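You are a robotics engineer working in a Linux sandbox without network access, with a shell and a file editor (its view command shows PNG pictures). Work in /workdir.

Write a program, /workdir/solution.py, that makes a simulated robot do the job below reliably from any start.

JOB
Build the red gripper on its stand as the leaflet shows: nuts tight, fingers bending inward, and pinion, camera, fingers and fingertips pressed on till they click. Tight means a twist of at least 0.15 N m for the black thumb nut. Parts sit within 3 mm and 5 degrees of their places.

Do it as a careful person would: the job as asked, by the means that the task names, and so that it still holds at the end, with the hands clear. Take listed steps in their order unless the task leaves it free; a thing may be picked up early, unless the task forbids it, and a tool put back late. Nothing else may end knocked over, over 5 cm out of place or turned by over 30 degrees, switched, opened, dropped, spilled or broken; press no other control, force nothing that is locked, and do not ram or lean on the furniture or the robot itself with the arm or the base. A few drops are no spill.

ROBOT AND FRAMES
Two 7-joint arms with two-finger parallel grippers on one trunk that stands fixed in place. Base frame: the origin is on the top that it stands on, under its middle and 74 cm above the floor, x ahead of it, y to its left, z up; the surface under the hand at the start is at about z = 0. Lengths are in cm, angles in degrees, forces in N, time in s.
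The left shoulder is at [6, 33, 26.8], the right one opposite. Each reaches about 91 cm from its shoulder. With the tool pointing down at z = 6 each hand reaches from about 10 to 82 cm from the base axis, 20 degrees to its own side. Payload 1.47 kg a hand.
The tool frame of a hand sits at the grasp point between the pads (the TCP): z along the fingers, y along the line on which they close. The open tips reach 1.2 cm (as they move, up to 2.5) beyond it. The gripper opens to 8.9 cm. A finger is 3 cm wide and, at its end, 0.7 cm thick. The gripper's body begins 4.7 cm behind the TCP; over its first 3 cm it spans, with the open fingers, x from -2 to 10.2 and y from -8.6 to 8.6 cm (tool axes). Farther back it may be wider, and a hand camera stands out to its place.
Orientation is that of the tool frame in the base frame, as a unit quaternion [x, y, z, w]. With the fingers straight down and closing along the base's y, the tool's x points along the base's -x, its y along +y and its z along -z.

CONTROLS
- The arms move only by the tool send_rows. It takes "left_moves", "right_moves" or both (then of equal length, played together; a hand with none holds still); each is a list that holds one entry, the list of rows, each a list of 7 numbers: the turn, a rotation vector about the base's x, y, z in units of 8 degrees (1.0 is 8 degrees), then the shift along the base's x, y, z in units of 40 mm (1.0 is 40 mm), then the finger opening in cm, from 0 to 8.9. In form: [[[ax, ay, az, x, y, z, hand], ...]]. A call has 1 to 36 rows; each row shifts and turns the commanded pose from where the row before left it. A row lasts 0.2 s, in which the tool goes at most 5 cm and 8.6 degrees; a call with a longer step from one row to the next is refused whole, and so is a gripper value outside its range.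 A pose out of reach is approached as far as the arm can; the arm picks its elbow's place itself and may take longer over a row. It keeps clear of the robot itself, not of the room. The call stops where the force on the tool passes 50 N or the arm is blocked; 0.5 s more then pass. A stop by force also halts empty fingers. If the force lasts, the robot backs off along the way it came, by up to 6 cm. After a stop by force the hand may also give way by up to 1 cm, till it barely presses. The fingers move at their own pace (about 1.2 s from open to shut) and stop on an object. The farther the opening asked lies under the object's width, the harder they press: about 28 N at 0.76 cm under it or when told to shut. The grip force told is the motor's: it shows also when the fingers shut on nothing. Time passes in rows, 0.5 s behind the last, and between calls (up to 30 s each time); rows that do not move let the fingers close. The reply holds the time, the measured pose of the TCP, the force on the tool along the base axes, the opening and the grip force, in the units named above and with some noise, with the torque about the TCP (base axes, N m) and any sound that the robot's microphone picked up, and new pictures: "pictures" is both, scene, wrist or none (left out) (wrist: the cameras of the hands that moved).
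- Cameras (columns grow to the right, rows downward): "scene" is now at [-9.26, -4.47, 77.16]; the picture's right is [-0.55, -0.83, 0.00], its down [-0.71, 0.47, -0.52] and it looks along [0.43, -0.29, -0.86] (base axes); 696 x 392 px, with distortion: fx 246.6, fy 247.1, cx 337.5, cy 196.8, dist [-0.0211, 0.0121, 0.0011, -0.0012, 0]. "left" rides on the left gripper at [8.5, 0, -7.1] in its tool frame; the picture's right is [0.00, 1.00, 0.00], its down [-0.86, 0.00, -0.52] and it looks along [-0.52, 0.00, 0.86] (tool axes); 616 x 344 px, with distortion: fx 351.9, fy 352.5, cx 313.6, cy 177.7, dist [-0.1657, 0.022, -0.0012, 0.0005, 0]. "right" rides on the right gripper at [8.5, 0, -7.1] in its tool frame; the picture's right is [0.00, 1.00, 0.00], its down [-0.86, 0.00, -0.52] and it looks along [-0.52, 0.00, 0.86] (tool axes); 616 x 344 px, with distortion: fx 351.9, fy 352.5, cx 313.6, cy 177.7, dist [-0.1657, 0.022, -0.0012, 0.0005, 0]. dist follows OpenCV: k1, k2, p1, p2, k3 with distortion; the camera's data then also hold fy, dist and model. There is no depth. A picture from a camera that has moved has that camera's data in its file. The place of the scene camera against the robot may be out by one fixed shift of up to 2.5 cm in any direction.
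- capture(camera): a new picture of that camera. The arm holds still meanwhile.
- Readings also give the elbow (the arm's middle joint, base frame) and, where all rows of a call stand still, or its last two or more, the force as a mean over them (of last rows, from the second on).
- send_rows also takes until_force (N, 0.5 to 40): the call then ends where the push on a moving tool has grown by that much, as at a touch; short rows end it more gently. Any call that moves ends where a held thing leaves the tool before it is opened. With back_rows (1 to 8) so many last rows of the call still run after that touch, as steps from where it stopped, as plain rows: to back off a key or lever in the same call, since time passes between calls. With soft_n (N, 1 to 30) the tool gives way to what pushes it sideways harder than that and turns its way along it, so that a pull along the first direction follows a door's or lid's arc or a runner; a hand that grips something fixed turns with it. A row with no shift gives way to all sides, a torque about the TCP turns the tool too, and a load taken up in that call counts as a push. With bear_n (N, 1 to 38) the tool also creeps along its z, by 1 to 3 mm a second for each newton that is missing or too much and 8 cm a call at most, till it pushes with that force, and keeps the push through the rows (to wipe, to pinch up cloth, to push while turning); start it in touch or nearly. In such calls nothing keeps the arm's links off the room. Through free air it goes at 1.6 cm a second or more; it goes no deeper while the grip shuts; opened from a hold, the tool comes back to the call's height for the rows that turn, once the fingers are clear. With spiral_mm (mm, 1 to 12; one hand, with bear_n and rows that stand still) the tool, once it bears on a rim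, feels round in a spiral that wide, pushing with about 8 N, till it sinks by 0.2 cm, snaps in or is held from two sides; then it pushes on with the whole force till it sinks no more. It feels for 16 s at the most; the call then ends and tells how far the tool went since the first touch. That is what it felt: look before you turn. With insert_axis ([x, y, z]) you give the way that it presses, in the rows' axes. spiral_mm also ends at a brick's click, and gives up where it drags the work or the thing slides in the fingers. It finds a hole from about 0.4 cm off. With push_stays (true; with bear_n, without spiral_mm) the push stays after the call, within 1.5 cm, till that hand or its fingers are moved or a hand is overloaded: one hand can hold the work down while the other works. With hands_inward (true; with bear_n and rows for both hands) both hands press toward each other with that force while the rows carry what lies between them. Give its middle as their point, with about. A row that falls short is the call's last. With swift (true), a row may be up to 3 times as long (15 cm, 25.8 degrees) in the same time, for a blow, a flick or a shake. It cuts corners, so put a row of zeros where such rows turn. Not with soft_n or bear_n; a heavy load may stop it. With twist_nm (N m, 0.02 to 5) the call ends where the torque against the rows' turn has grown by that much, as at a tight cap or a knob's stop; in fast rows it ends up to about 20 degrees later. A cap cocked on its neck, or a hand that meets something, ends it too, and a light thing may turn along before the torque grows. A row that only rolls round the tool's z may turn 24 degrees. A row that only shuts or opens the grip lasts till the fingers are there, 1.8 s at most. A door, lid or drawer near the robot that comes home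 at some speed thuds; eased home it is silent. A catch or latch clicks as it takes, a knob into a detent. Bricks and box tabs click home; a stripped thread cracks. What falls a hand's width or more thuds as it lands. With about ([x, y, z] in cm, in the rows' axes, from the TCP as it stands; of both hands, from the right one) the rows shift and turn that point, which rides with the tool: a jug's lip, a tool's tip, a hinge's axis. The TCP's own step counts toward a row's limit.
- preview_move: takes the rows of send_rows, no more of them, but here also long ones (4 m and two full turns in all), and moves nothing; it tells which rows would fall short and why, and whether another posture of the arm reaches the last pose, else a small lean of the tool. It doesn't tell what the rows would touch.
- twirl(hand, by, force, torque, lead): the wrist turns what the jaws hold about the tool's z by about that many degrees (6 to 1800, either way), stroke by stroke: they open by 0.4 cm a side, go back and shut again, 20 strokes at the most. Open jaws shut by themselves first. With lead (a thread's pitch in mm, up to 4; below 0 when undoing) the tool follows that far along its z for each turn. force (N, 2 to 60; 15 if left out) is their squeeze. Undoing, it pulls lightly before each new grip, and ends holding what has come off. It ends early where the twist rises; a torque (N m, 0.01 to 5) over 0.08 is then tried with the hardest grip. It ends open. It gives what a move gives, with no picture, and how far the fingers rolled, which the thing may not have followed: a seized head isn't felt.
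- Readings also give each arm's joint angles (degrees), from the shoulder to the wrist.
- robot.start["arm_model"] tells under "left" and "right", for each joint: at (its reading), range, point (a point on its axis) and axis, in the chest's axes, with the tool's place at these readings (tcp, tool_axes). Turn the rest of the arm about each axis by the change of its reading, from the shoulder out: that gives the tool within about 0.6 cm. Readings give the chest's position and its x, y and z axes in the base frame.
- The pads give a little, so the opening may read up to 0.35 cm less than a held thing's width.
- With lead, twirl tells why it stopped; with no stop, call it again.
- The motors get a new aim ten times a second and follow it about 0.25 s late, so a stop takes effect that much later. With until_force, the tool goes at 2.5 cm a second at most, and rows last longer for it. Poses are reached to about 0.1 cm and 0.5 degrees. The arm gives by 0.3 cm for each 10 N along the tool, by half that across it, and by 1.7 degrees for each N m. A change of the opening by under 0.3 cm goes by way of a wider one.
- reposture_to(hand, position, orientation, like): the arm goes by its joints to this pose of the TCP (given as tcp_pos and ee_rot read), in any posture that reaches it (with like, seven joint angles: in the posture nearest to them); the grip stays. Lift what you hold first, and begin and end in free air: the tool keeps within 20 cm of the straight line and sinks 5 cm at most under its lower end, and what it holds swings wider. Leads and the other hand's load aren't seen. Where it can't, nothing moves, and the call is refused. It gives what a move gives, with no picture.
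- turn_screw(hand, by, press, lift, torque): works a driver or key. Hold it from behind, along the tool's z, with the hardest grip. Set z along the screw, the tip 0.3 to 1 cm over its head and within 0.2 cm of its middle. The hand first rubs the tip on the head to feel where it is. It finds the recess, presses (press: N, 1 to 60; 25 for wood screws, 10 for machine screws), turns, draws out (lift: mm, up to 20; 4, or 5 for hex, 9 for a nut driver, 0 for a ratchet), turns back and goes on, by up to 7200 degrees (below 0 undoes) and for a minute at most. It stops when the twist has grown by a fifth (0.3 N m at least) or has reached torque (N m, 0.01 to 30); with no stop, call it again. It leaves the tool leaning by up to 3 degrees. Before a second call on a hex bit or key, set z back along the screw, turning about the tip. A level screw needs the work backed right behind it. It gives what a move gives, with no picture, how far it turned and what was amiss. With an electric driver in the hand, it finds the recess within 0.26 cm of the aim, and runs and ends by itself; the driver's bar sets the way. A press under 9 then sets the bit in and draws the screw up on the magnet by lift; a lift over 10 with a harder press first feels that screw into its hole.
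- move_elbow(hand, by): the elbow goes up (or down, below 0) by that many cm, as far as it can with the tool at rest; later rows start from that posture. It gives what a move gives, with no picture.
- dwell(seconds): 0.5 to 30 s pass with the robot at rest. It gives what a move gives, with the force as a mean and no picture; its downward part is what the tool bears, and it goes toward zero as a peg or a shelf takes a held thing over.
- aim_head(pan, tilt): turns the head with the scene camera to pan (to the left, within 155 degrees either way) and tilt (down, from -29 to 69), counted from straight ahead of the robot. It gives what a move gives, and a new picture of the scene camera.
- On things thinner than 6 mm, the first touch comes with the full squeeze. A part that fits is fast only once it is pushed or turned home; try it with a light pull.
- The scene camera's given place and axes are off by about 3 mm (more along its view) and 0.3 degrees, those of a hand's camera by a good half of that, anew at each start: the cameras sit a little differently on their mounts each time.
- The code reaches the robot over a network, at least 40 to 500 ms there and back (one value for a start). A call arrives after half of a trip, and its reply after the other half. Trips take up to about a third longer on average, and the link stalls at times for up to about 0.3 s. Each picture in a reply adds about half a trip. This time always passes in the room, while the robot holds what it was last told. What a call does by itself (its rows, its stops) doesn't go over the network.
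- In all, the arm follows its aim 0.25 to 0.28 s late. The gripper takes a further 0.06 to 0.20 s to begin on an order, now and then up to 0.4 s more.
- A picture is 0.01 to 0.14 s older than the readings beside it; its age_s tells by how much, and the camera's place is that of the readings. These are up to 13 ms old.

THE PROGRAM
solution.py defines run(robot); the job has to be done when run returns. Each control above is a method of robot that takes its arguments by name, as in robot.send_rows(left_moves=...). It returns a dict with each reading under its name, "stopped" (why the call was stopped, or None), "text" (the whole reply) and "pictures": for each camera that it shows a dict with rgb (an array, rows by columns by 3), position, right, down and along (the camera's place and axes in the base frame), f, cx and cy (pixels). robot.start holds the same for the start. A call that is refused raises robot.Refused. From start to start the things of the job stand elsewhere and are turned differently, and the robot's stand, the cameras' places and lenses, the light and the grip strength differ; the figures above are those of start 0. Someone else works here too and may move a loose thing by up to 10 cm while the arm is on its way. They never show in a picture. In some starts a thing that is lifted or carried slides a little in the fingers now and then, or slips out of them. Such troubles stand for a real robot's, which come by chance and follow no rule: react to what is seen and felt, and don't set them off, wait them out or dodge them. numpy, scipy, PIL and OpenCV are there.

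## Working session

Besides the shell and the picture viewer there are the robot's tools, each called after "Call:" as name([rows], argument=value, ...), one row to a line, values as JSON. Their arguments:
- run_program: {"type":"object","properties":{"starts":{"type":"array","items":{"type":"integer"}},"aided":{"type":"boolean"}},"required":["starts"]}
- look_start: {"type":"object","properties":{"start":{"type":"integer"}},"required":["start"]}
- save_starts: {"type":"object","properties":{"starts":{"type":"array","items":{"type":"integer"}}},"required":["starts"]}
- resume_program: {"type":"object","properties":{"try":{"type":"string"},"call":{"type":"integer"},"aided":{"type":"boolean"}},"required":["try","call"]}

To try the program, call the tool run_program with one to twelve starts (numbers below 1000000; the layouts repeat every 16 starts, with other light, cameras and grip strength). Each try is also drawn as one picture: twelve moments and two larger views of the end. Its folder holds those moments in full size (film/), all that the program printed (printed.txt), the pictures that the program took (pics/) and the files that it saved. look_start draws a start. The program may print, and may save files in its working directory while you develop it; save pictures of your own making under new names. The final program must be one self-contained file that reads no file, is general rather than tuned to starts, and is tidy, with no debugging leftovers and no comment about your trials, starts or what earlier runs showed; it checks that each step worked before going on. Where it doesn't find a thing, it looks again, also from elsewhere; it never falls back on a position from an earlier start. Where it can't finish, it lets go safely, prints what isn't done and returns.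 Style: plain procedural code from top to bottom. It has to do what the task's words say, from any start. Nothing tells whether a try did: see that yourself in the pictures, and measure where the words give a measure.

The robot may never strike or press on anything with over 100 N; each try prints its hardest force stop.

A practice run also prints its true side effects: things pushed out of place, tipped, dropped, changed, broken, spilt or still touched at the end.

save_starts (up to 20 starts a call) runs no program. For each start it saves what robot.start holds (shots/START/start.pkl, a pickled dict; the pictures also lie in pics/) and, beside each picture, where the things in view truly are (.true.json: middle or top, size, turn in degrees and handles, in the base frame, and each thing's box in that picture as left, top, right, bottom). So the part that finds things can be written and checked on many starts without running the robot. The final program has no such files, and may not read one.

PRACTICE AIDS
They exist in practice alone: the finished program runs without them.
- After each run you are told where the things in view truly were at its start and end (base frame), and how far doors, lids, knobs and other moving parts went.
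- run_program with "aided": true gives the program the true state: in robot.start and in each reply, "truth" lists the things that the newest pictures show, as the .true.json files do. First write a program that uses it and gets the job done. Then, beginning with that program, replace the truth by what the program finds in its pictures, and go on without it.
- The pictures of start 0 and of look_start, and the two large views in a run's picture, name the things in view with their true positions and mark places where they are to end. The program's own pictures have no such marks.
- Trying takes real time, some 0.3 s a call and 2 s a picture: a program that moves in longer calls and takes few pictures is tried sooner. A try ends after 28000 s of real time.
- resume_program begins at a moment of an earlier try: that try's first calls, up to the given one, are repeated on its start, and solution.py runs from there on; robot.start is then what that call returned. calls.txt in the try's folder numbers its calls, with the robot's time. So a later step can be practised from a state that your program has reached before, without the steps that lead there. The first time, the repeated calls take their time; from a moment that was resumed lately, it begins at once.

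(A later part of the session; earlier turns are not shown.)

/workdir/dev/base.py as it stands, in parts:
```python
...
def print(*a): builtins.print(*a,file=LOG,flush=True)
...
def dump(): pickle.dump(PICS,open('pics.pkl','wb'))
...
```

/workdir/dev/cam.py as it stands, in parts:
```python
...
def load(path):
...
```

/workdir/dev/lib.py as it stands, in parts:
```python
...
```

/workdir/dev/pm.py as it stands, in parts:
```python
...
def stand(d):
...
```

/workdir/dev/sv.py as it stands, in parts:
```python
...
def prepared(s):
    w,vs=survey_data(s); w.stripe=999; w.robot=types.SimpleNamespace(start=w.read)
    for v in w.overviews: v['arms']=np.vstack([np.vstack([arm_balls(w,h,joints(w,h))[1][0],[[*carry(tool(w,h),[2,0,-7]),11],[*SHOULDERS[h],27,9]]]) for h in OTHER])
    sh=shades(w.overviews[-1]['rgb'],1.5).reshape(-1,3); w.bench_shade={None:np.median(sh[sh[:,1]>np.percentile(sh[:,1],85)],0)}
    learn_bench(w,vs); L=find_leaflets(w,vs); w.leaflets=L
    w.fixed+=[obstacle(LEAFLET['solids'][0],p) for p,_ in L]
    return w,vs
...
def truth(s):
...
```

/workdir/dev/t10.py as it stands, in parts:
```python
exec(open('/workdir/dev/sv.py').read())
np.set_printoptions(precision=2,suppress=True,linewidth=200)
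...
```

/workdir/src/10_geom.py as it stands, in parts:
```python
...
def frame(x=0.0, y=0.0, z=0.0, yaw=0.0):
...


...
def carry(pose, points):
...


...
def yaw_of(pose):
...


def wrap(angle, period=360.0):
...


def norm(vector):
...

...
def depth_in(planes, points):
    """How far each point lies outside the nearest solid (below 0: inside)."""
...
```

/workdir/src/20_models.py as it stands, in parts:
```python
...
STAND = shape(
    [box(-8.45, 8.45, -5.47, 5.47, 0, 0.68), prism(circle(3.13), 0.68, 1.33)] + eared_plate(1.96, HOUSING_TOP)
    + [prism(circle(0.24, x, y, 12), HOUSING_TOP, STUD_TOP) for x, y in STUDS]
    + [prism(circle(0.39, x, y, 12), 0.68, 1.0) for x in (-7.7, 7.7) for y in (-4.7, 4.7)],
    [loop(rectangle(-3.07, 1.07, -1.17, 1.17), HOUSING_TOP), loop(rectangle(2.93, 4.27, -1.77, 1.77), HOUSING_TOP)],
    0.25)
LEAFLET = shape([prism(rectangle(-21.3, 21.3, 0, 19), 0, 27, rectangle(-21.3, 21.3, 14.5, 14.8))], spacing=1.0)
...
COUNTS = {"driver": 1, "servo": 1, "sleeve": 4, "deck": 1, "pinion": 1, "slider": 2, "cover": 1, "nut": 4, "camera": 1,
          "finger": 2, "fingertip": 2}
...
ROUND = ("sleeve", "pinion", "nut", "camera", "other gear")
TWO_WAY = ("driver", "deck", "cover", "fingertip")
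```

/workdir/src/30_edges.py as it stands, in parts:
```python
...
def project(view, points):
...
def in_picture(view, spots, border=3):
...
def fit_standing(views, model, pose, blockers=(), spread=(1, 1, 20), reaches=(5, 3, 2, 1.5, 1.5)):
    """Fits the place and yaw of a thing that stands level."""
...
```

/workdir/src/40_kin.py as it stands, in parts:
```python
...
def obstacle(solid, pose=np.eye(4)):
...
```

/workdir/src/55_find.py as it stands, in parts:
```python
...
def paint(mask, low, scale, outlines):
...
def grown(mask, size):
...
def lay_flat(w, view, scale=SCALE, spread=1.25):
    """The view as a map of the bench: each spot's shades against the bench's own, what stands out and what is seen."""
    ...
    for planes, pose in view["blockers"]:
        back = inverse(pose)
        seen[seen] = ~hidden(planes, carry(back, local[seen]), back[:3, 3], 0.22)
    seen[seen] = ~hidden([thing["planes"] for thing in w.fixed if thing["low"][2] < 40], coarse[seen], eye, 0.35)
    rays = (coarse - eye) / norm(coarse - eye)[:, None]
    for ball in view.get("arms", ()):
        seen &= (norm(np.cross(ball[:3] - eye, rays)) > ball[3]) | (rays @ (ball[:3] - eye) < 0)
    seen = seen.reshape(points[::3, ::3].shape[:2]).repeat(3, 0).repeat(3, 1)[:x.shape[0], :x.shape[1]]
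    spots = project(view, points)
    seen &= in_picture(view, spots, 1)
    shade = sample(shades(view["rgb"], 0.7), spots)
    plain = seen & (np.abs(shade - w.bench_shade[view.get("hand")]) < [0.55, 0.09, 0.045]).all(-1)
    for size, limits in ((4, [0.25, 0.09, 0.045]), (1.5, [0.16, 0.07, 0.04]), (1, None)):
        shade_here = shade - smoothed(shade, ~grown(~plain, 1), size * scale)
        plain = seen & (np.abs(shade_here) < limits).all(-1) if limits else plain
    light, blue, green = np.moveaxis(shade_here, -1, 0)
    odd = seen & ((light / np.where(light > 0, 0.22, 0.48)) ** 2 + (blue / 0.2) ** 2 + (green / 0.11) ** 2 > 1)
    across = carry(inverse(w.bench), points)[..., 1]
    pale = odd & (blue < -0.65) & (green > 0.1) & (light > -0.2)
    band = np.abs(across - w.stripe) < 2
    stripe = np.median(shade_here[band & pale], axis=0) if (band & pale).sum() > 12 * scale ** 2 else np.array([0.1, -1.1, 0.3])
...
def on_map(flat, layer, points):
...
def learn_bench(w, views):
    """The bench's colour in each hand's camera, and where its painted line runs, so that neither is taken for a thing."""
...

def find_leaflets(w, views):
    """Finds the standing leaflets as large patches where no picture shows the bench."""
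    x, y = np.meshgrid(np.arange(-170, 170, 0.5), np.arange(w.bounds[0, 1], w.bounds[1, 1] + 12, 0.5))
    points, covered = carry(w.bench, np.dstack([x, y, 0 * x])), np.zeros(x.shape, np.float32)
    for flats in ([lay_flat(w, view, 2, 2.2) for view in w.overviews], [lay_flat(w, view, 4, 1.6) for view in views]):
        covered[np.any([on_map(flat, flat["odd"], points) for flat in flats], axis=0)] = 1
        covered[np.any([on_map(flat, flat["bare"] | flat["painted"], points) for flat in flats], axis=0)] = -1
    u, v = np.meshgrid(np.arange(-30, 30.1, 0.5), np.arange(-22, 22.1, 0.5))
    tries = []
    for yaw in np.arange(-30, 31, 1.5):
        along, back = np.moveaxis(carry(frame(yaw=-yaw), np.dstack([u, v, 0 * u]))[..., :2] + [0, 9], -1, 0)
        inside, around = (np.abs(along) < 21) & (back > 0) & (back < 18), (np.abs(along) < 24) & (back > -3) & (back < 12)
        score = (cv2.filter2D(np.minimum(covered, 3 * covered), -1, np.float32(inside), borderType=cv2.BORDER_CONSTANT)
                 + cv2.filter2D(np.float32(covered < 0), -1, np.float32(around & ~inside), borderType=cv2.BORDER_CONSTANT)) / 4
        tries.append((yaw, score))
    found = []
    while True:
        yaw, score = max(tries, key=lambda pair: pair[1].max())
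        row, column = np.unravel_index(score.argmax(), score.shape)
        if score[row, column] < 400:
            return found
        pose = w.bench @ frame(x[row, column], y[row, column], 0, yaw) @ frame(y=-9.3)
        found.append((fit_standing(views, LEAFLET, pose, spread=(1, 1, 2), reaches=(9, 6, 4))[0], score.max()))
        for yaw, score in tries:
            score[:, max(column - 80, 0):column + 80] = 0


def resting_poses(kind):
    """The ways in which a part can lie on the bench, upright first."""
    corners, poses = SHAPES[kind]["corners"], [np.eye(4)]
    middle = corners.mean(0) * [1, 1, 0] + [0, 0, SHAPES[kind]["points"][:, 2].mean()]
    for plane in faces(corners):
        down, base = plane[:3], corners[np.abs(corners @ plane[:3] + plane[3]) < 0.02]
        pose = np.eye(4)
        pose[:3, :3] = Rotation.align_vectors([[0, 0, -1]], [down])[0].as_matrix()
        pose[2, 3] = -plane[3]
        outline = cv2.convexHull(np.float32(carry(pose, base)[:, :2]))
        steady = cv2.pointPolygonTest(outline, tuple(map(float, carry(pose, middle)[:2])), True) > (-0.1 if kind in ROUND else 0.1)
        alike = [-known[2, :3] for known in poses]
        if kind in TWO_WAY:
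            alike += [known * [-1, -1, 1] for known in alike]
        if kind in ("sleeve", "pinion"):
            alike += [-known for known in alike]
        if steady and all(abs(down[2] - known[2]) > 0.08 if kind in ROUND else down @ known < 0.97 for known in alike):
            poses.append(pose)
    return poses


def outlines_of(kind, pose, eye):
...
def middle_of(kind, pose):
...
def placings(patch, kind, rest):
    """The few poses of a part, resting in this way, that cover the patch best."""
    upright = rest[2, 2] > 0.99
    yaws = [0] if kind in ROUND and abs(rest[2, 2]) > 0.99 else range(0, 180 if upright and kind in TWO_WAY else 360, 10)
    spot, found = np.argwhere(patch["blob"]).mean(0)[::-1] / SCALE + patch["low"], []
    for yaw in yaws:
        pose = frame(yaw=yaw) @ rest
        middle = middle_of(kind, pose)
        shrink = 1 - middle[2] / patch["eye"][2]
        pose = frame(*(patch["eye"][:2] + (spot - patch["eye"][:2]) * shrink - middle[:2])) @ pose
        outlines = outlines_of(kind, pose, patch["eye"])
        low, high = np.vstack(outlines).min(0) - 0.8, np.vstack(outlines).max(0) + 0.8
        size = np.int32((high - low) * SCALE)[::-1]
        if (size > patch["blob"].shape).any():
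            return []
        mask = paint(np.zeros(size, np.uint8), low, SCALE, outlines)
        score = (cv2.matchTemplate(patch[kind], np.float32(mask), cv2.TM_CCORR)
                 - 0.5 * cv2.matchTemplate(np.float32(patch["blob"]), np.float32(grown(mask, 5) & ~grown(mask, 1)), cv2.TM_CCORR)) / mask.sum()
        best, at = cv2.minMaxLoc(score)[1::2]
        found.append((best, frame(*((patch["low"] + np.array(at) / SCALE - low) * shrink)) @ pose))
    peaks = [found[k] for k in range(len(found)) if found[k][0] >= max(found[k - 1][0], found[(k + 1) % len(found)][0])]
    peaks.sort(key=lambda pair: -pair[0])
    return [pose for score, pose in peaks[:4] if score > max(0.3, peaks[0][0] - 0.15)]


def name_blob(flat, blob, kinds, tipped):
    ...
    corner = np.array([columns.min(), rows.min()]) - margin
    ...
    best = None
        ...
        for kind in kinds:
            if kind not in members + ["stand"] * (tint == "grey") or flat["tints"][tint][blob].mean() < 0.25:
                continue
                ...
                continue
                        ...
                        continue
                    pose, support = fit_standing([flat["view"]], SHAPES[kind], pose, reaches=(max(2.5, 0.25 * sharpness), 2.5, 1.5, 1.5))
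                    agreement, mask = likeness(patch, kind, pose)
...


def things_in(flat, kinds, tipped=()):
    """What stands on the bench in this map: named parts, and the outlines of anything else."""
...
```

```bash
cd /workdir && python - <<'EOF'
s=open('/workdir/src/55_find.py').read()
a=s.index("def find_leaflets"); b=s.index("def resting_poses")
s=s[:a]+'''def covered_map(w, views):
    """A map in the bench's frame: 1 where something covers the bench, -1 where a picture shows it bare, else 0."""
    x, y = np.meshgrid(np.arange(-170, 170, 0.5), np.arange(w.bounds[0, 1], w.bounds[1, 1] + 12, 0.5))
    points, covered = carry(w.bench, np.dstack([x, y, 0 * x])), np.zeros(x.shape, np.float32)
    for flats in ([lay_flat(w, view, 2, 2.2) for view in w.overviews], [lay_flat(w, view, 4, 1.6) for view in views]):
        covered[np.any([on_map(flat, flat["odd"], points) for flat in flats], axis=0)] = 1
        covered[np.any([on_map(flat, flat["bare"] | flat["painted"], points) for flat in flats], axis=0)] = -1
    return points, covered


def covered_rectangles(w, points, covered, length, depth, yaws, count):
    """The poses of the rectangles of this size that fit the covered patches best, with the share that is covered."""
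    grid = np.dstack([*np.mgrid[-26:26.1:0.5, -26:26.1:0.5][::-1], np.zeros((105, 105))])
    scores = []
    for yaw in yaws:
        outside = (np.abs(carry(frame(yaw=-yaw), grid)[..., :2]) - [length / 2, depth / 2]).max(-1)
        total = lambda layer, mask: cv2.filter2D(np.float32(layer), -1, np.float32(mask), borderType=cv2.BORDER_CONSTANT)
        scores.append((total(np.minimum(covered, 3 * covered), outside < 0)
                       + total(covered < 0, (outside > 0) & (outside < 2))) / (outside < 0).sum())
    score, turn = np.max(scores, axis=0), np.argmax(scores, axis=0)
    for _ in range(count):
        best = np.unravel_index(score.argmax(), score.shape)
        yield frame(*points[best], yaw_of(w.bench) + yaws[turn[best]]), score[best]
        score[norm(points - points[best]) < 0.8 * length] = -9


def find_furniture(w, views):
    """Finds the standing leaflets and the gripper's stand; False if the stand doesn't show."""
    points, covered = covered_map(w, views)
    for pose, share in covered_rectangles(w, points, covered, 42.6, 18.6, np.arange(-30, 31, 1.5), 3):
        if share > 0.5:
            pose = fit_standing(views, LEAFLET, pose @ frame(y=-9.3), spread=(1, 1, 2), reaches=(9, 6, 4))[0]
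            w.fixed.append(obstacle(LEAFLET["solids"][0], pose))
            covered[depth_in([w.fixed[-1]["planes"]], points + [0, 0, 1]) < 3] = -1
    fits = [fit_standing(views, STAND, pose @ frame(yaw=turn), reaches=(8, 6, 4, 3, 2, 1.5))
            for pose, share in covered_rectangles(w, points, covered, 17.2, 11.3, np.arange(-90, 90, 3.0), 3)
            if share > 0.3 for turn in (0, 180)]
    w.stand, support = max(fits, key=lambda pair: pair[1], default=(None, 0))
    w.dbg = [round(float(f[1]), 2) for f in fits]
    return support > 0.4


'''+s[b:]
s=s.replace('''    peaks = [found[k] for k in range(len(found)) if found[k][0] >= max(found[k - 1][0], found[(k + 1) % len(found)][0])]
''','''    peaks = []
    for (before, _), (score, pose), (after, _) in zip(found[-1:] + found, found, found[1:] + found[:1]):
        if score >= max(before, after):
            middle = middle_of(kind, pose)[:2]
            peaks.append((score, frame(*middle, 0, 5 * (after - before) / (2 * score - before - after + 1e-6)) @ frame(*-middle) @ pose))
''')
s=s.replace('''reaches=(max(2.5, 0.25 * sharpness), 2.5, 1.5, 1.5))''','''reaches=np.maximum([0.3 * sharpness, 0.15 * sharpness, 0, 0], [3, 2, 1.5, 1.5]))''')
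s=s.replace('''members + ["stand"] * (tint == "grey")''','members')
s=s.replace('''    spots = project(view, points)
    seen &= in_picture(view, spots, 1)
''','''    spots = project(view, points)
    seen &= in_picture(view, spots, 1)
    covers = [outline for thing in w.things if thing.get("built") for outline in outlines_of(thing["kind"], thing["pose"], eye)]
    seen &= ~grown(paint(np.zeros(seen.shape, np.uint8), low, scale, covers), int(0.4 * scale))
''')
open('/workdir/src/55_find.py','w').write(s)
s=open('/workdir/dev/sv.py').read()
s=s.replace('''learn_bench(w,vs); L=find_leaflets(w,vs); w.leaflets=L
    w.fixed+=[obstacle(LEAFLET['solids'][0],p) for p,_ in L]''','''learn_bench(w,vs); n=len(w.fixed); ok=find_furniture(w,vs); print(s,ok,len(w.fixed)-n,w.stand[:2,3],round(yaw_of(w.stand),1),w.dbg)
    w.things=[dict(kind='stand',pose=w.stand,built=True,obstacles=[obstacle(x,w.stand) for x in STAND['solids']])]''')
open('/workdir/dev/sv.py','w').write(s)
EOF
cat > dev/t11.py <<'EOF'
exec(open('/workdir/dev/sv.py').read())
for s in map(int,sys.argv[1:]):
    w,vs=prepared(s); t=time.time(); c=[]
    for k,v in enumerate(vs):
        f=lay_flat(w,v)
        c+=[dict(x,view=k) for x in things_in(f,list(COUNTS)+['other gear'])]
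    pickle.dump(c,open(f'/tmp/det{s}.pkl','wb')); print('   time',round(time.time()-t,1))
EOF
export OMP_NUM_THREADS=1 OPENBLAS_NUM_THREADS=1; python dev/t11.py 0 1 2 3 4 5 6 7 > /tmp/a.txt & python dev/t11.py 8 9 10 11 12 13 14 15 > /tmp/b.txt; wait; cat /tmp/a.txt /tmp/b.txt | paste - -
cat > dev/t12.py <<'EOF'
exec(open('/workdir/dev/sv.py').read())
for s in map(int,sys.argv[1:]):
    c=pickle.load(open(f'/tmp/det{s}.pkl','rb')); T=truth(s); G=[]
    for x in sorted([x for x in c if x['kind']],key=lambda x:-x['score']):
        m=middle_of(x['kind'],x['pose'])
        for g in G:
            if norm(g[0][:2]-m[:2])<1.5: g[1].append(x); break
        else: G.append((m,[x]))
    cnt={k:sum(g[1][0]['kind']==k for g in G) for k in COUNTS}
    print(s,{k:n for k,n in cnt.items() if n!=COUNTS[k]})
    for m,g in G:
        t=[t for t in T if norm(t[1][:2]-m[:2])<1.5]; k=g[0]['kind']
        bad=(t and (t[0][0]!=k or k not in ROUND and abs(wrap(t[0][2]-yaw_of(g[0]['pose']),180 if k in TWO_WAY else 360))>8)) or (not t and k!='other gear' and cnt[k]>COUNTS[k]) or (g[0]['score']<1.25 and k!='other gear')
        if bad: print('   ',m[:2].round(1),t[0][0] if t else '-',round(t[0][2]) if t else '',[(x['kind'],round(yaw_of(x['pose'])),round(float(x['agreement']),2),round(float(x['support']),2)) for x in g])
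    for t in T:
        if not any(norm(t[1][:2]-m[:2])<1.5 for m,g in G): print('    MISS',t,[(x['view'],x['cut'],x['best'] and (x['best']['kind'],round(float(x['best']['agreement']),2),round(float(x['best']['support']),2))) for x in c if not x['kind'] and norm(x['outline'].mean(0)-t[1][:2])<3])
EOF
python dev/t12.py $(seq 0 15)
```

```text
0 True 2 [ 29.19 -47.99] -90.0 [0.55, 0.52, 0.25, 0.26, 0.27, 0.27]	   time 14.7
1 False 1 [55.3  82.83] -90.0 [0.23, 0.23, 0.01, 0.01, 0.0, 0.0]	   time 14.6
2 True 2 [29.37 12.23] -90.1 [0.58, 0.54]	   time 11.8
3 True 2 [ 29.26 -28.02] -90.0 [0.0, 0.0, 0.53, 0.51, 0.0, 0.0]	   time 15.4
4 False 2 [71.83 80.18] 87.2 [0.05, 0.05, 0.16, 0.17, 0.18, 0.19]	   time 13.0
5 False 2 [107.58  86.37] 48.3 [0.31, 0.31, 0.16, 0.17, 0.39, 0.39]	   time 12.6
6 False 2 [ 76.62 -36.11] -89.4 [0.2, 0.2, 0.23, 0.23, 0.2, 0.2]	   time 14.8
7 True 3 [29.26 15.97] -134.6 [0.5, 0.48, 0.26, 0.26]	   time 12.7
8 False 2 [84.31 71.81] 46.5 [0.31, 0.31, 0.29, 0.39, 0.32, 0.32]	   time 10.7
9 True 2 [ 29.32 -37.9 ] -90.1 [0.63, 0.6, 0.21, 0.21, 0.29, 0.29]	   time 14.1
10 False 3 [84.23 72.47] -128.2 [0.31, 0.3]	   time 15.0
11 True 2 [24.14 17.14] -89.9 [0.21, 0.2, 0.24, 0.23, 0.56, 0.53]	   time 13.8
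12 False 1 [55.2  82.81] -90.5 [0.25, 0.25, 0.18, 0.19, 0.25, 0.25]	   time 15.2
13 True 2 [ 29.2  -27.89] -89.4 [0.5, 0.48, 0.0, 0.0, 0.1, 0.1]	   time 14.8
14 True 2 [19.02  6.73] -89.9 [0.53, 0.5, 0.0, 0.0, 0.11, 0.11]	   time 13.7
15 False 3 [85.8  71.01] -157.7 [0.26, 0.24]	   time 10.9
0 {'sleeve': 13, 'pinion': 4, 'nut': 7, 'camera': 0, 'fingertip': 4}
    [30.1  2.4] -  [('pinion', 1, 0.94, 0.8), ('pinion', 0, 0.9, 0.83), ('pinion', 0, 0.91, 0.79), ('pinion', 0, 0.64, 0.59)]
    [35.3  1. ] -  [('pinion', 1, 0.9, 0.82), ('other gear', -3, 0.88, 0.83), ('pinion', 3, 0.79, 0.81), ('pinion', 7, 0.77, 0.75)]
    [29.6 -2.1] -  [('pinion', 1, 0.92, 0.78), ('pinion', 0, 0.88, 0.79), ('pinion', -11, 0.83, 0.76)]
    [ 19.7 -79.4] -  [('fingertip', 127, 0.88, 0.8), ('fingertip', 120, 0.85, 0.81), ('fingertip', 128, 0.8, 0.74), ('fingertip', 129, 0.73, 0.72)]
    [ 24.6 -10.2] -  [('nut', -14, 0.89, 0.73), ('nut', 5, 0.93, 0.69), ('nut', 16, 0.93, 0.68)]
    [39.1 41.5] -  [('sleeve', -4, 0.72, 0.83), ('sleeve', 8, 0.67, 0.78)]
    [ 22.7 -26. ] driver 85 [('sleeve', -12, 0.8, 0.74), ('sleeve', -3, 0.74, 0.64), ('sleeve', 3, 0.56, 0.53)]
    [ 43.6 -57.8] -  [('fingertip', 39, 0.78, 0.75)]
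    [24.7 38.9] -  [('nut', 0, 0.75, 0.78), ('camera', 1, 0.64, 0.77)]
    [39.1 45.9] -  [('sleeve', -9, 0.71, 0.81), ('sleeve', 3, 0.65, 0.75)]
    [24.4 -0.5] -  [('fingertip', 130, 0.91, 0.58), ('fingertip', 130, 0.91, 0.56), ('camera', -3, 0.9, 0.49)]
    [39.1 54.8] -  [('sleeve', -12, 0.75, 0.74), ('sleeve', -8, 0.7, 0.69)]
    [39.6 36.9] -  [('sleeve', -11, 0.78, 0.71), ('sleeve', 18, 0.7, 0.69)]
    [39.1 50.4] -  [('sleeve', -1, 0.69, 0.78)]
    [39.1 59.3] -  [('sleeve', 10, 0.71, 0.74), ('sleeve', 2, 0.72, 0.65)]
    [24.8  6.7] -  [('nut', 6, 0.75, 0.67)]
    [23.2 39.4] -  [('sleeve', -1, 0.59, 0.61)]
    [ 21.  -25.3] driver 85 [('fingertip', 84, 0.53, 0.63)]
    [25.8 31.7] -  [('driver', 78, 0.68, 0.4)]
    [24.4 27.4] -  [('sleeve', 3, 0.57, 0.49)]
1 {'sleeve': 6, 'pinion': 2, 'nut': 5, 'camera': 2, 'fingertip': 3}
    [30.  57.8] -  [('pinion', 10, 0.96, 0.81), ('other gear', 2, 0.74, 0.85), ('other gear', 0, 0.76, 0.83), ('other gear', -1, 0.64, 0.8)]
    [39.5 10.1] -  [('fingertip', 106, 0.79, 0.9), ('fingertip', 105, 0.79, 0.87), ('fingertip', 102, 0.8, 0.8), ('fingertip', 109, 0.81, 0.78)]
    [27.8 36.6] -  [('nut', -17, 0.98, 0.67), ('sleeve', -18, 0.96, 0.64), ('nut', 8, 0.85, 0.64)]
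    [24.4 60.8] -  [('fingertip', 74, 0.86, 0.58), ('fingertip', 132, 0.81, 0.62), ('fingertip', 17, 0.9, 0.52)]
    [39.5 97.4] -  [('sleeve', 1, 0.7, 0.71), ('sleeve', 3, 0.69, 0.7)]
    [24.5 67.2] -  [('camera', 1, 0.75, 0.6), ('camera', 2, 0.68, 0.65), ('fingertip', 99, 0.5, 0.63), ('sleeve', 1, 0.66, 0.45)]
    [24.4 99. ] -  [('camera', 2, 0.43, 0.8)]
    [26.2 95.7] -  [('sleeve', -1, 0.59, 0.64)]
    [30.6  4.1] -  [('driver', 89, 0.62, 0.46)]
    [25.1 73.5] -  [('sleeve', 11, 0.62, 0.44)]
2 {'driver': 2, 'sleeve': 10, 'pinion': 4, 'nut': 6, 'camera': 0, 'fingertip': 3}
    [ 12.8 -18.8] -  [('fingertip', 68, 0.84, 0.84), ('fingertip', 68, 0.82, 0.8)]
    [30.5 62.7] -  [('pinion', 1, 0.86, 0.8), ('other gear', 0, 0.75, 0.82), ('sleeve', -6, 0.47, 0.62)]
    [ 23.  -12.2] -  [('fingertip', 173, 0.82, 0.83), ('fingertip', 171, 0.76, 0.81)]
    [40.6 32.5] -  [('nut', -7, 0.93, 0.63), ('nut', -2, 0.66, 0.68), ('nut', -14, 0.62, 0.64)]
    [36.2 60.1] -  [('pinion', -6, 0.82, 0.74), ('other gear', -1, 0.79, 0.75), ('other gear', -4, 0.59, 0.88)]
    [30.5 57.1] -  [('pinion', 0, 0.85, 0.7)]
    [24.3 60.2] -  [('fingertip', 167, 0.93, 0.57), ('fingertip', 67, 0.84, 0.55), ('camera', 17, 0.92, 0.46)]
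    [ 39.5 101.4] -  [('sleeve', 5, 0.65, 0.73)]
    [ 39.5 105.8] -  [('sleeve', -8, 0.66, 0.72)]
    [39.5 96.9] -  [('sleeve', -3, 0.67, 0.7)]
    [23.8 98.6] -  [('nut', -2, 0.71, 0.6)]
    [51.1 94.8] -  [('sleeve', -6, 0.71, 0.45)]
    [54.2 37.8] driver -63 [('sleeve', 1, 0.57, 0.57)]
    [40.6 22.2] deck -79 [('deck', 101, 0.37, 0.74)]
    [24.1 66.6] -  [('sleeve', 0, 0.6, 0.51)]
    [50.8 86.1] -  [('driver', 96, 0.72, 0.37)]
    [24.5 74. ] -  [('driver', 50, 0.71, 0.34)]
3 {'sleeve': 11, 'pinion': 5, 'nut': 5, 'fingertip': 5}
    [35.6 20.8] -  [('pinion', -5, 0.99, 0.78), ('pinion', 1, 0.89, 0.79), ('pinion', -8, 0.88, 0.76), ('pinion', -14, 0.82, 0.72)]
    [ 39.3 -55.5] -  [('fingertip', 32, 0.8, 0.96), ('fingertip', 31, 0.72, 0.91), ('fingertip', 34, 0.79, 0.82)]
    [29.9 17.7] -  [('pinion', 4, 0.92, 0.83), ('pinion', 1, 0.9, 0.83), ('pinion', 3, 0.88, 0.75), ('pinion', -8, 0.85, 0.75)]
    [30.  23.3] -  [('pinion', 0, 0.91, 0.83), ('pinion', -4, 0.91, 0.77), ('pinion', -4, 0.83, 0.73)]
    [ 28.4 -14.9] -  [('fingertip', 10, 0.82, 0.9), ('fingertip', 12, 0.75, 0.84), ('fingertip', 178, 0.81, 0.73)]
    [32.   5.1] -  [('nut', -14, 0.91, 0.74), ('nut', 18, 0.85, 0.75), ('nut', 13, 0.88, 0.71), ('nut', 4, 0.8, 0.77)]
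    [38.8 65.9] -  [('sleeve', -7, 0.71, 0.83), ('sleeve', 18, 0.73, 0.75), ('sleeve', -11, 0.7, 0.72)]
    [24.4 20. ] -  [('fingertip', 23, 0.89, 0.62), ('fingertip', 15, 0.89, 0.62), ('fingertip', -6, 0.88, 0.6), ('fingertip', 26, 0.9, 0.55)]
    [38.9 61.6] -  [('sleeve', 10, 0.82, 0.68), ('sleeve', 4, 0.65, 0.8), ('sleeve', -12, 0.65, 0.68)]
    [38.8 70.3] -  [('sleeve', 0, 0.71, 0.79), ('sleeve', -2, 0.71, 0.65), ('sleeve', 1, 0.65, 0.69)]
    [38.8 74.7] -  [('sleeve', 1, 0.72, 0.77), ('sleeve', 5, 0.72, 0.72)]
    [38.9 57.2] -  [('sleeve', 0, 0.78, 0.69), ('sleeve', 4, 0.69, 0.75)]
    [38.8 79.1] -  [('sleeve', -14, 0.69, 0.74), ('sleeve', 5, 0.71, 0.72)]
    [23.8 59.4] -  [('nut', 9, 0.62, 0.78), ('camera', -2, 0.48, 0.82), ('sleeve', 1, 0.49, 0.61)]
    [ 11.1 -13.1] driver -15 [('sleeve', -2, 0.62, 0.55), ('fingertip', 165, 0.52, 0.58)]
    [ 38.3 -21.5] sleeve 86 [('sleeve', 5, 0.68, 0.48)]
    [33.5 51.2] -  [('fingertip', 0, 0.51, 0.63)]
    [45.8 -9.2] sleeve -109 [('sleeve', -5, 0.66, 0.45)]
    [20.4 15. ] -  [('pinion', -1, 0.58, 0.52)]
    [ 38.6 -25.2] sleeve -17 [('sleeve', 0, 0.7, 0.38)]
    [44.5 13.2] -  [('fingertip', 102, 0.55, 0.53)]
    [32.9 42.9] -  [('driver', 96, 0.76, 0.31)]
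    MISS ('nut', array([ 23.2, -34. ,   1. ]), 65.0) [(8, np.True_, None), (10, np.True_, None)]
4 {'driver': 0, 'sleeve': 8, 'pinion': 2, 'nut': 6, 'camera': 0, 'finger': 1, 'fingertip': 3}
    [30.8 65.5] -  [('pinion', -7, 0.93, 0.76), ('other gear', -1, 0.74, 0.84), ('nut', 1, 0.74, 0.82)]
    [ 34.2 102.2] -  [('sleeve', -3, 0.71, 0.71)]
    [ 34.2 111.1] -  [('sleeve', -12, 0.68, 0.73)]
    [ 34.2 106.7] -  [('sleeve', 0, 0.69, 0.73)]
    [23.6 54.3] -  [('sleeve', -2, 0.79, 0.6)]
    [24.1 27.9] -  [('nut', 2, 0.74, 0.65), ('camera', 0, 0.5, 0.74)]
    [19.5 72. ] -  [('nut', 5, 0.61, 0.66), ('camera', 1, 0.6, 0.65), ('sleeve', 3, 0.59, 0.48), ('sleeve', 0, 0.47, 0.59)]
    [20.2 65.3] -  [('sleeve', 0, 0.75, 0.43)]
    [39.5 46.3] driver -92 [('fingertip', 88, 0.53, 0.65)]
    [18.8 81. ] -  [('sleeve', 1, 0.59, 0.46)]
    MISS ('finger', array([17.1, 10.5,  2.9]), 109.0) []
5 {'driver': 3, 'camera': 2, 'fingertip': 3}
    [13.7 24.2] -  [('fingertip', 88, 0.87, 0.92), ('fingertip', 85, 0.8, 0.78), ('fingertip', 98, 0.82, 0.73)]
    [ -4.7 -10.1] -  [('fingertip', 120, 0.81, 0.82)]
    [60.  52.8] -  [('fingertip', 82, 0.88, 0.59), ('fingertip', 106, 0.9, 0.57), ('fingertip', 167, 0.91, 0.56)]
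    [38.8 39.7] -  [('camera', -3, 0.65, 0.72), ('nut', -1, 0.67, 0.63), ('nut', 2, 0.62, 0.66)]
    [64.6 58.7] -  [('camera', 1, 0.67, 0.6)]
    [50.2 49.1] driver 43 [('driver', 42, 0.53, 0.68), ('sleeve', 1, 0.6, 0.52)]
    [21.6 12.5] -  [('driver', 33, 0.8, 0.33)]
    [106.4  64.1] -  [('driver', 132, 0.72, 0.38)]
    [103.3  59.8] -  [('sleeve', 1, 0.67, 0.39)]
    MISS ('sleeve', array([26.4, 22.5,  1.1]), -105.0) []
    MISS ('nut', array([21.6, 17.5,  1. ]), -177.0) []
6 {'sleeve': 14, 'deck': 2, 'pinion': 4, 'nut': 7, 'fingertip': 3}
    [29.5 17.7] -  [('pinion', -15, 0.96, 0.8), ('pinion', 2, 0.91, 0.77), ('sleeve', 8, 0.47, 0.62)]
    [35.1 20.9] -  [('pinion', 12, 0.97, 0.75), ('other gear', 0, 0.83, 0.86), ('pinion', -3, 0.92, 0.75), ('other gear', -2, 0.78, 0.73)]
    [29.5 23.3] -  [('pinion', 1, 0.92, 0.78), ('pinion', 9, 0.9, 0.79), ('pinion', -13, 0.95, 0.72), ('other gear', 0, 0.78, 0.74)]
    [ 10.7 -40.6] -  [('fingertip', -5, 0.82, 0.86), ('nut', 1, 0.82, 0.51)]
    [39.1 56.8] -  [('sleeve', -1, 0.77, 0.82)]
    [39.1 70.2] -  [('sleeve', 11, 0.78, 0.8), ('sleeve', -3, 0.73, 0.77)]
    [39.2 65.3] -  [('sleeve', 9, 0.72, 0.85), ('sleeve', 6, 0.74, 0.76)]
    [39.2 60.8] -  [('sleeve', -6, 0.73, 0.84), ('sleeve', 1, 0.74, 0.82)]
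    [ 36.4 -31.5] -  [('fingertip', 90, 0.7, 0.83)]
    [29.2  6. ] -  [('nut', 15, 0.85, 0.67), ('nut', 19, 0.86, 0.66), ('nut', 0, 0.64, 0.67)]
    [39.1 78.7] -  [('sleeve', 5, 0.72, 0.8), ('sleeve', 0, 0.7, 0.77)]
    [39.2 74.2] -  [('sleeve', 2, 0.7, 0.8), ('sleeve', -1, 0.69, 0.8)]
    [24.1 19.8] -  [('fingertip', 93, 0.89, 0.61), ('fingertip', 106, 0.88, 0.56), ('fingertip', 91, 0.78, 0.63)]
    [24.  59.2] -  [('nut', 0, 0.63, 0.76)]
    [24.  26.8] -  [('nut', 2, 0.58, 0.69), ('nut', 1, 0.59, 0.65), ('camera', -2, 0.6, 0.58)]
    [ 29.2 -27.7] -  [('deck', 89, 0.83, 0.35)]
    [ 25.1 -32.9] -  [('sleeve', 1, 0.57, 0.59), ('servo', -95, 0.73, 0.36)]
    [37.3 -3.2] -  [('camera', 1, 0.58, 0.54)]
    [32.3 38. ] -  [('sleeve', 1, 0.67, 0.44)]
    [ 25.  -21.9] -  [('driver', 1, 0.64, 0.45)]
    [ 5.6 -4.3] -  [('sleeve', 1, 0.66, 0.42)]
    [ 27.1 -20.8] -  [('sleeve', 0, 0.71, 0.36)]
    [ 25.7 -35.9] -  [('sleeve', 0, 0.71, 0.35)]
    MISS ('driver', array([ 21.4, -14.6,   1.6]), 106.0) [(4, np.False_, None), (5, np.True_, None), (9, np.False_, ('sleeve', 0.47, 0.51))]
    MISS ('sleeve', array([ 7. , -3.3,  1.1]), 57.0) []
7 {'driver': 0, 'servo': 2, 'sleeve': 5, 'nut': 7, 'camera': 0, 'fingertip': 3}
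    [29.2  5.1] -  [('fingertip', 130, 0.77, 0.88), ('fingertip', 125, 0.77, 0.75), ('fingertip', 137, 0.76, 0.74), ('fingertip', 126, 0.78, 0.62)]
    [26.5 23.8] -  [('fingertip', 13, 0.7, 0.86)]
    [36.  56.7] -  [('nut', -8, 0.96, 0.59), ('sleeve', 4, 0.89, 0.59), ('sleeve', 3, 0.85, 0.52)]
    [59.5 53.7] -  [('fingertip', 54, 0.88, 0.57), ('fingertip', 105, 0.87, 0.55)]
    [64.4 58.8] -  [('nut', -4, 0.83, 0.58), ('sleeve', 0, 0.64, 0.5)]
    [86.3 81.5] -  [('nut', -10, 0.79, 0.58)]
    [30.  45.1] -  [('sleeve', 0, 0.64, 0.56), ('sleeve', -1, 0.63, 0.43)]
    [31.5 47.4] driver -32 [('sleeve', 0, 0.61, 0.54)]
    [47.4 17.1] -  [('servo', -40, 0.7, 0.37)]
    MISS ('sleeve', array([65.3, 22.7,  1.1]), 146.0) [(2, np.False_, ('sleeve', 0.62, 0.33))]
8 {'driver': 0, 'servo': 3, 'deck': 2, 'pinion': 3, 'nut': 5, 'camera': 0, 'fingertip': 5}
    [18.4 31.6] -  [('fingertip', -1, 0.83, 0.92), ('fingertip', -2, 0.86, 0.81), ('fingertip', -5, 0.83, 0.78), ('fingertip', 176, 0.79, 0.78), ('fingertip', 175, 0.76, 0.77)]
    [67.5 46.3] -  [('pinion', -10, 0.96, 0.78), ('other gear', -1, 0.63, 0.79), ('pinion', -13, 0.69, 0.72)]
    [65.3 52.2] -  [('pinion', -1, 0.96, 0.76), ('pinion', -10, 0.84, 0.72)]
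    [12.  20.6] -  [('fingertip', 24, 0.83, 0.81), ('fingertip', 24, 0.8, 0.81), ('fingertip', 22, 0.76, 0.77), ('fingertip', 33, 0.77, 0.73)]
    [37.8 45.8] -  [('nut', -24, 0.93, 0.7), ('nut', -15, 0.91, 0.7)]
    [60.  53.4] -  [('fingertip', 111, 0.9, 0.62), ('fingertip', 132, 0.91, 0.54), ('fingertip', 153, 0.88, 0.57)]
    [64.5 59.1] -  [('fingertip', 116, 0.83, 0.57), ('nut', -15, 0.77, 0.61)]
    [29.4 39.7] driver 37 [('fingertip', 37, 0.55, 0.66), ('driver', 39, 0.48, 0.64)]
    [48.3 21.5] -  [('servo', -47, 0.72, 0.42)]
    [32.1 22. ] -  [('servo', -139, 0.72, 0.41)]
    [55.4 31.8] -  [('nut', 0, 0.65, 0.41)]
    [30.5 24.7] -  [('sleeve', 0, 0.64, 0.42)]
    [28.8 16.9] -  [('deck', 45, 0.72, 0.33)]
    MISS ('sleeve', array([20.9, 16.5,  1.1]), 176.0) [(5, np.True_, ('sleeve', 0.47, 0.44))]
    MISS ('nut', array([25.3,  7. ,  1. ]), 100.0) []
9 {'sleeve': 14, 'pinion': 2, 'nut': 6, 'camera': 0, 'fingertip': 5}
    [ 23.6 -73. ] -  [('fingertip', 58, 0.85, 0.95), ('fingertip', 58, 0.87, 0.88)]
    [ 18.7 -36. ] -  [('fingertip', 78, 0.84, 0.94), ('fingertip', 80, 0.87, 0.89), ('fingertip', 79, 0.78, 0.83)]
    [29.7 12.8] -  [('pinion', 14, 0.94, 0.82), ('pinion', -2, 0.91, 0.81), ('pinion', 1, 0.79, 0.76)]
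    [ 27.2 -10.5] -  [('nut', -23, 0.95, 0.7), ('sleeve', -16, 0.94, 0.65), ('sleeve', -1, 0.82, 0.45)]
    [23.9 49.5] -  [('sleeve', 0, 0.91, 0.68)]
    [39.3 56. ] -  [('sleeve', -6, 0.77, 0.8), ('sleeve', -16, 0.7, 0.69), ('sleeve', 5, 0.69, 0.49)]
    [39.3 60.5] -  [('sleeve', 13, 0.76, 0.79), ('sleeve', -8, 0.68, 0.75), ('sleeve', 5, 0.75, 0.64)]
    [39.2 69.1] -  [('sleeve', 4, 0.72, 0.82), ('sleeve', 3, 0.7, 0.77)]
    [39.3 51.6] -  [('sleeve', -1, 0.72, 0.8)]
    [39.3 47.1] -  [('sleeve', -3, 0.74, 0.78)]
    [24.4 16.8] -  [('fingertip', 0, 0.87, 0.63)]
    [39.2 64.7] -  [('sleeve', -4, 0.73, 0.76), ('sleeve', -11, 0.69, 0.77), ('sleeve', -9, 0.73, 0.65)]
    [22.3 -9.4] -  [('sleeve', 10, 0.69, 0.7)]
    [24.7  9.8] -  [('fingertip', 160, 0.81, 0.57)]
    [22.3 29.7] -  [('sleeve', 2, 0.61, 0.67)]
    [48.4 -2. ] -  [('fingertip', 149, 0.59, 0.52)]
    [24.5 23.7] -  [('sleeve', 22, 0.64, 0.46)]
    [ 44.6 -28.5] -  [('nut', -5, 0.52, 0.55)]
10 {'driver': 0, 'servo': 4, 'sleeve': 6, 'pinion': 2, 'fingertip': 4}
    [ 5.6 18. ] -  [('fingertip', 129, 0.86, 0.93), ('fingertip', 130, 0.84, 0.94), ('fingertip', 129, 0.84, 0.86), ('fingertip', 131, 0.83, 0.85)]
    [16.7 -8.8] -  [('fingertip', 74, 0.9, 0.85), ('fingertip', 73, 0.87, 0.87), ('fingertip', 75, 0.83, 0.86), ('fingertip', 75, 0.83, 0.86)]
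    [68.1 46.1] -  [('pinion', 6, 0.91, 0.74)]
    [59.3 54. ] -  [('fingertip', 88, 0.9, 0.56), ('camera', -2, 0.92, 0.52), ('sleeve', 0, 0.83, 0.57), ('camera', -17, 0.89, 0.51)]
    [37.4 17.7] -  [('fingertip', 64, 0.65, 0.49)]
    [29.  39.3] -  [('servo', -13, 0.72, 0.41)]
    [23.1 16.1] -  [('servo', 45, 0.57, 0.53)]
    [35.4 14.8] -  [('sleeve', 3, 0.66, 0.42)]
    [24.3 13.1] -  [('servo', -165, 0.67, 0.41)]
    [21.2 18.5] sleeve 101 [('sleeve', 2, 0.67, 0.39)]
    MISS ('driver', array([24.1, 25.3,  1.6]), -11.0) [(0, np.False_, ('fingertip', 0.44, 0.54)), (2, np.False_, None), (4, np.True_, ('nut', 0.31, 0.66)), (5, np.False_, ('nut', 0.37, 0.52)), (6, np.False_, None), (7, np.True_, None)]
    MISS ('nut', array([34.1, 11. ,  1. ]), 1.0) []
11 {'driver': 0, 'sleeve': 12, 'pinion': 3, 'nut': 5, 'fingertip': 3}
    [ 21.5 -15.9] -  [('fingertip', 132, 0.88, 0.94), ('fingertip', 133, 0.86, 0.86), ('fingertip', 130, 0.82, 0.82), ('fingertip', 136, 0.77, 0.76)]
    [30.5 65.7] -  [('pinion', 0, 0.96, 0.81), ('nut', 0, 0.73, 0.86), ('other gear', -10, 0.73, 0.84)]
    [24.9 62.6] -  [('pinion', 10, 0.95, 0.81), ('other gear', 9, 0.75, 0.81)]
    [ 34.3 102.4] -  [('sleeve', 5, 0.72, 0.74)]
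    [ 34.2 106.8] -  [('sleeve', 1, 0.67, 0.77)]
    [19.1 72.3] -  [('nut', 1, 0.71, 0.68), ('sleeve', -1, 0.62, 0.48)]
    [ 34.3 111.3] -  [('sleeve', -7, 0.67, 0.71)]
    [37.5 18. ] driver 75 [('sleeve', -2, 0.68, 0.65)]
    [20.1 65.5] -  [('sleeve', 0, 0.87, 0.45)]
    [35.3 18.6] driver 75 [('sleeve', 2, 0.48, 0.73)]
    [ 18.8 103.9] -  [('sleeve', -1, 0.59, 0.61)]
    [40.  58.1] -  [('nut', 0, 0.68, 0.48)]
    [18.8 81.2] -  [('sleeve', -2, 0.57, 0.5)]
    [32.5 36.5] -  [('fingertip', 113, 0.63, 0.42)]
    MISS ('nut', array([30.7, 11.3,  1. ]), -10.0) [(3, np.True_, None)]
12 {'driver': 0, 'sleeve': 9, 'deck': 0, 'pinion': 3, 'nut': 5}
    [35.3 60.6] -  [('pinion', 18, 0.96, 0.78), ('other gear', 3, 0.82, 0.79), ('other gear', -8, 0.74, 0.83)]
    [29.6 57.5] -  [('pinion', 18, 0.95, 0.77), ('other gear', 1, 0.77, 0.82), ('other gear', -1, 0.74, 0.85), ('other gear', 0, 0.74, 0.82), ('pinion', 0, 0.67, 0.57)]
    [21.4 49.4] -  [('pinion', 6, 0.91, 0.79), ('pinion', -5, 0.77, 0.8)]
    [19.2 35.3] -  [('nut', 17, 0.88, 0.74), ('nut', 13, 0.92, 0.65), ('nut', 12, 0.82, 0.62)]
    [33.7 50.3] -  [('sleeve', 0, 0.78, 0.82), ('sleeve', -4, 0.66, 0.58)]
    [20.1 39.3] -  [('sleeve', 0, 0.7, 0.82)]
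    [39.1 97.7] -  [('sleeve', 0, 0.71, 0.72)]
    [27.8 27.1] driver -172 [('sleeve', -2, 0.79, 0.6)]
    [27.6 29.4] -  [('sleeve', 4, 0.64, 0.73), ('sleeve', -4, 0.53, 0.69), ('fingertip', 7, 0.45, 0.69)]
    [24.1 67.1] -  [('nut', -2, 0.61, 0.69), ('nut', 1, 0.59, 0.66), ('fingertip', 113, 0.49, 0.67), ('sleeve', 2, 0.63, 0.46)]
    [25.6 96. ] -  [('sleeve', 0, 0.61, 0.68)]
    [36.9 82.5] -  [('sleeve', -4, 0.74, 0.51)]
    MISS ('deck', array([14.1, 15.8,  0.8]), 90.0) [(3, np.False_, ('driver', 0.57, 0.19)), (4, np.False_, ('driver', 0.56, 0.26))]
    MISS ('nut', array([36. , 16.6,  1. ]), -160.0) []
    MISS ('fingertip', array([22.7, 13.9,  1. ]), 168.0) []
13 {'sleeve': 13, 'pinion': 4, 'nut': 6, 'camera': 2, 'fingertip': 4}
    [ 20.7 -48.7] -  [('nut', 7, 0.93, 0.86)]
    [35.5 20.8] -  [('pinion', -12, 0.99, 0.75), ('pinion', -2, 0.84, 0.8), ('pinion', 3, 0.81, 0.81), ('pinion', -11, 0.83, 0.74)]
    [30.3 17.6] -  [('pinion', 2, 0.87, 0.84), ('pinion', -8, 0.92, 0.78), ('pinion', 0, 0.88, 0.81), ('pinion', -3, 0.82, 0.78)]
    [29.8 23.3] -  [('pinion', -1, 0.9, 0.8), ('pinion', -3, 0.86, 0.83), ('pinion', 8, 0.81, 0.8)]
    [ 38.5 -66.6] -  [('fingertip', 160, 0.84, 0.86), ('fingertip', 164, 0.81, 0.85), ('fingertip', 160, 0.78, 0.83)]
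    [24.  59.4] -  [('nut', 0, 0.77, 0.81), ('nut', 1, 0.7, 0.63), ('sleeve', -3, 0.64, 0.58)]
    [39.2 70.3] -  [('sleeve', 9, 0.72, 0.8), ('sleeve', 10, 0.67, 0.7), ('sleeve', -1, 0.72, 0.6)]
    [39.2 57.2] -  [('sleeve', 11, 0.72, 0.8), ('sleeve', 6, 0.74, 0.65)]
    [24.4 27.1] -  [('camera', 1, 0.93, 0.59), ('sleeve', 0, 0.73, 0.5), ('nut', -4, 0.64, 0.58), ('fingertip', 22, 0.79, 0.41)]
    [24.4 20. ] -  [('fingertip', 27, 0.91, 0.59), ('fingertip', 24, 0.92, 0.54), ('fingertip', 19, 0.91, 0.52), ('fingertip', -9, 0.88, 0.51)]
    [ 37.  -19.4] -  [('nut', -6, 0.9, 0.6), ('sleeve', -15, 0.73, 0.62)]
    [39.3 66.2] -  [('sleeve', -4, 0.68, 0.81), ('sleeve', 12, 0.72, 0.74), ('sleeve', 18, 0.74, 0.58)]
    [39.2 74.7] -  [('sleeve', -7, 0.69, 0.79), ('sleeve', 4, 0.73, 0.57)]
    [39.2 79.2] -  [('sleeve', -20, 0.68, 0.78), ('sleeve', 7, 0.72, 0.64)]
    [39.2 61.7] -  [('sleeve', -2, 0.72, 0.73), ('sleeve', -8, 0.74, 0.7), ('sleeve', 3, 0.74, 0.57)]
    [33.9 40.1] -  [('sleeve', -1, 0.72, 0.53)]
    [22.2 41.3] -  [('sleeve', 1, 0.6, 0.63)]
    [ 39.6 -23.9] driver 71 [('sleeve', 1, 0.53, 0.61), ('sleeve', 0, 0.57, 0.53)]
    [37.  -6.5] -  [('fingertip', 2, 0.73, 0.35)]
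    [37.8 -1.8] -  [('camera', 1, 0.55, 0.51)]
    [33.  51.6] -  [('driver', 90, 0.5, 0.55)]
14 {'driver': 3, 'sleeve': 13, 'deck': 0, 'pinion': 2, 'nut': 7, 'camera': 0, 'fingertip': 3}
    [26.8  1.8] -  [('fingertip', 122, 0.85, 0.83), ('fingertip', 122, 0.8, 0.8), ('fingertip', 124, 0.85, 0.73), ('fingertip', 115, 0.83, 0.75)]
    [31.1 31.9] -  [('nut', 10, 0.89, 0.7), ('nut', -16, 0.86, 0.65)]
    [29.4 96.5] -  [('sleeve', -2, 0.77, 0.8)]
    [22.  36.2] -  [('pinion', 2, 0.78, 0.73)]
    [ 29.4 101. ] -  [('sleeve', 5, 0.75, 0.74)]
    [13.7 55.3] -  [('fingertip', 140, 0.92, 0.54), ('fingertip', 32, 0.88, 0.57)]
    [ 29.4 105.5] -  [('sleeve', 23, 0.69, 0.77)]
    [29.4 92. ] -  [('sleeve', 1, 0.7, 0.75)]
    [ 29.4 110. ] -  [('sleeve', -1, 0.65, 0.76)]
    [13.8 61.9] -  [('nut', 9, 0.8, 0.58)]
    [14.1 94.4] -  [('nut', 3, 0.54, 0.81)]
    [41.2 91.6] -  [('sleeve', -1, 0.86, 0.45)]
    [41.  61.4] -  [('driver', 82, 0.71, 0.45)]
    [24.3 74. ] -  [('sleeve', 0, 0.72, 0.42)]
    [11.8 73.7] -  [('sleeve', 0, 0.72, 0.4)]
    [40.8 89.9] -  [('sleeve', -1, 0.72, 0.4)]
    [  3.1 -16.7] -  [('pinion', -8, 0.52, 0.59)]
    [46.7 60.5] -  [('driver', 81, 0.64, 0.47)]
    MISS ('deck', array([21.1, 25.1,  0.8]), -105.0) [(1, np.True_, ('servo', 0.65, 0.3)), (3, np.True_, ('deck', 0.41, 0.55)), (6, np.True_, ('driver', 0.59, 0.18))]
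15 {'driver': 3, 'servo': 2, 'sleeve': 8, 'deck': 0, 'pinion': 4, 'nut': 5, 'camera': 0, 'finger': 3, 'fingertip': 3}
    [12.7 12.4] -  [('fingertip', 73, 0.88, 0.9), ('fingertip', 65, 0.9, 0.79), ('fingertip', 74, 0.85, 0.79), ('fingertip', 62, 0.79, 0.71)]
    [65.2 52.1] -  [('pinion', -4, 0.96, 0.81), ('pinion', -15, 0.85, 0.74), ('other gear', 0, 0.7, 0.81)]
    [ 7.9 12.3] -  [('fingertip', 58, 0.84, 0.83), ('fingertip', 56, 0.81, 0.81), ('fingertip', 54, 0.76, 0.79), ('fingertip', 54, 0.78, 0.72)]
    [67.3 46.2] -  [('pinion', -5, 0.84, 0.81), ('pinion', 13, 0.82, 0.74)]
    [61.1 48.1] -  [('pinion', -2, 0.87, 0.76), ('other gear', 1, 0.73, 0.82)]
    [58.  31.6] -  [('nut', -5, 0.88, 0.71), ('nut', 14, 0.81, 0.71)]
    [13.9 -5.1] -  [('finger', 44, 0.86, 0.65), ('finger', 46, 0.86, 0.64), ('finger', 44, 0.81, 0.66), ('finger', 41, 0.81, 0.64)]
    [58.9 53.2] -  [('fingertip', 145, 0.92, 0.57), ('fingertip', 158, 0.88, 0.6), ('camera', -1, 0.9, 0.55)]
    [64.4 58.6] -  [('nut', -2, 0.76, 0.65), ('nut', -17, 0.75, 0.61)]
    [38.3 42.9] -  [('driver', 22, 0.76, 0.43)]
    [39.2 40.1] -  [('servo', -162, 0.73, 0.45)]
    [83.4 39.6] -  [('driver', 45, 0.76, 0.38)]
    [36.8 47.5] -  [('driver', 16, 0.62, 0.51)]
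    [24.7 18.5] -  [('sleeve', -2, 0.51, 0.59)]
    [37.3 19.5] -  [('sleeve', -1, 0.69, 0.41)]
    [82.4 62.4] -  [('sleeve', 8, 0.62, 0.47)]
    [13.5 23.3] sleeve 23 [('sleeve', 4, 0.68, 0.41)]
    [ 23.7 -22.1] -  [('finger', -43, 0.75, 0.3)]
    MISS ('driver', array([35.3, 24. ,  1.6]), -107.0) [(0, np.True_, ('servo', 0.61, 0.41)), (1, np.False_, None)]
    MISS ('deck', array([35.6, 45. ,  0.8]), 106.0) [(0, np.False_, ('fingertip', 0.6, 0.38)), (0, np.False_, ('driver', 0.66, 0.28)), (3, np.False_, ('fingertip', 0.52, 0.43))]
    MISS ('nut', array([31.3,  9.1,  1. ]), 65.0) []
```

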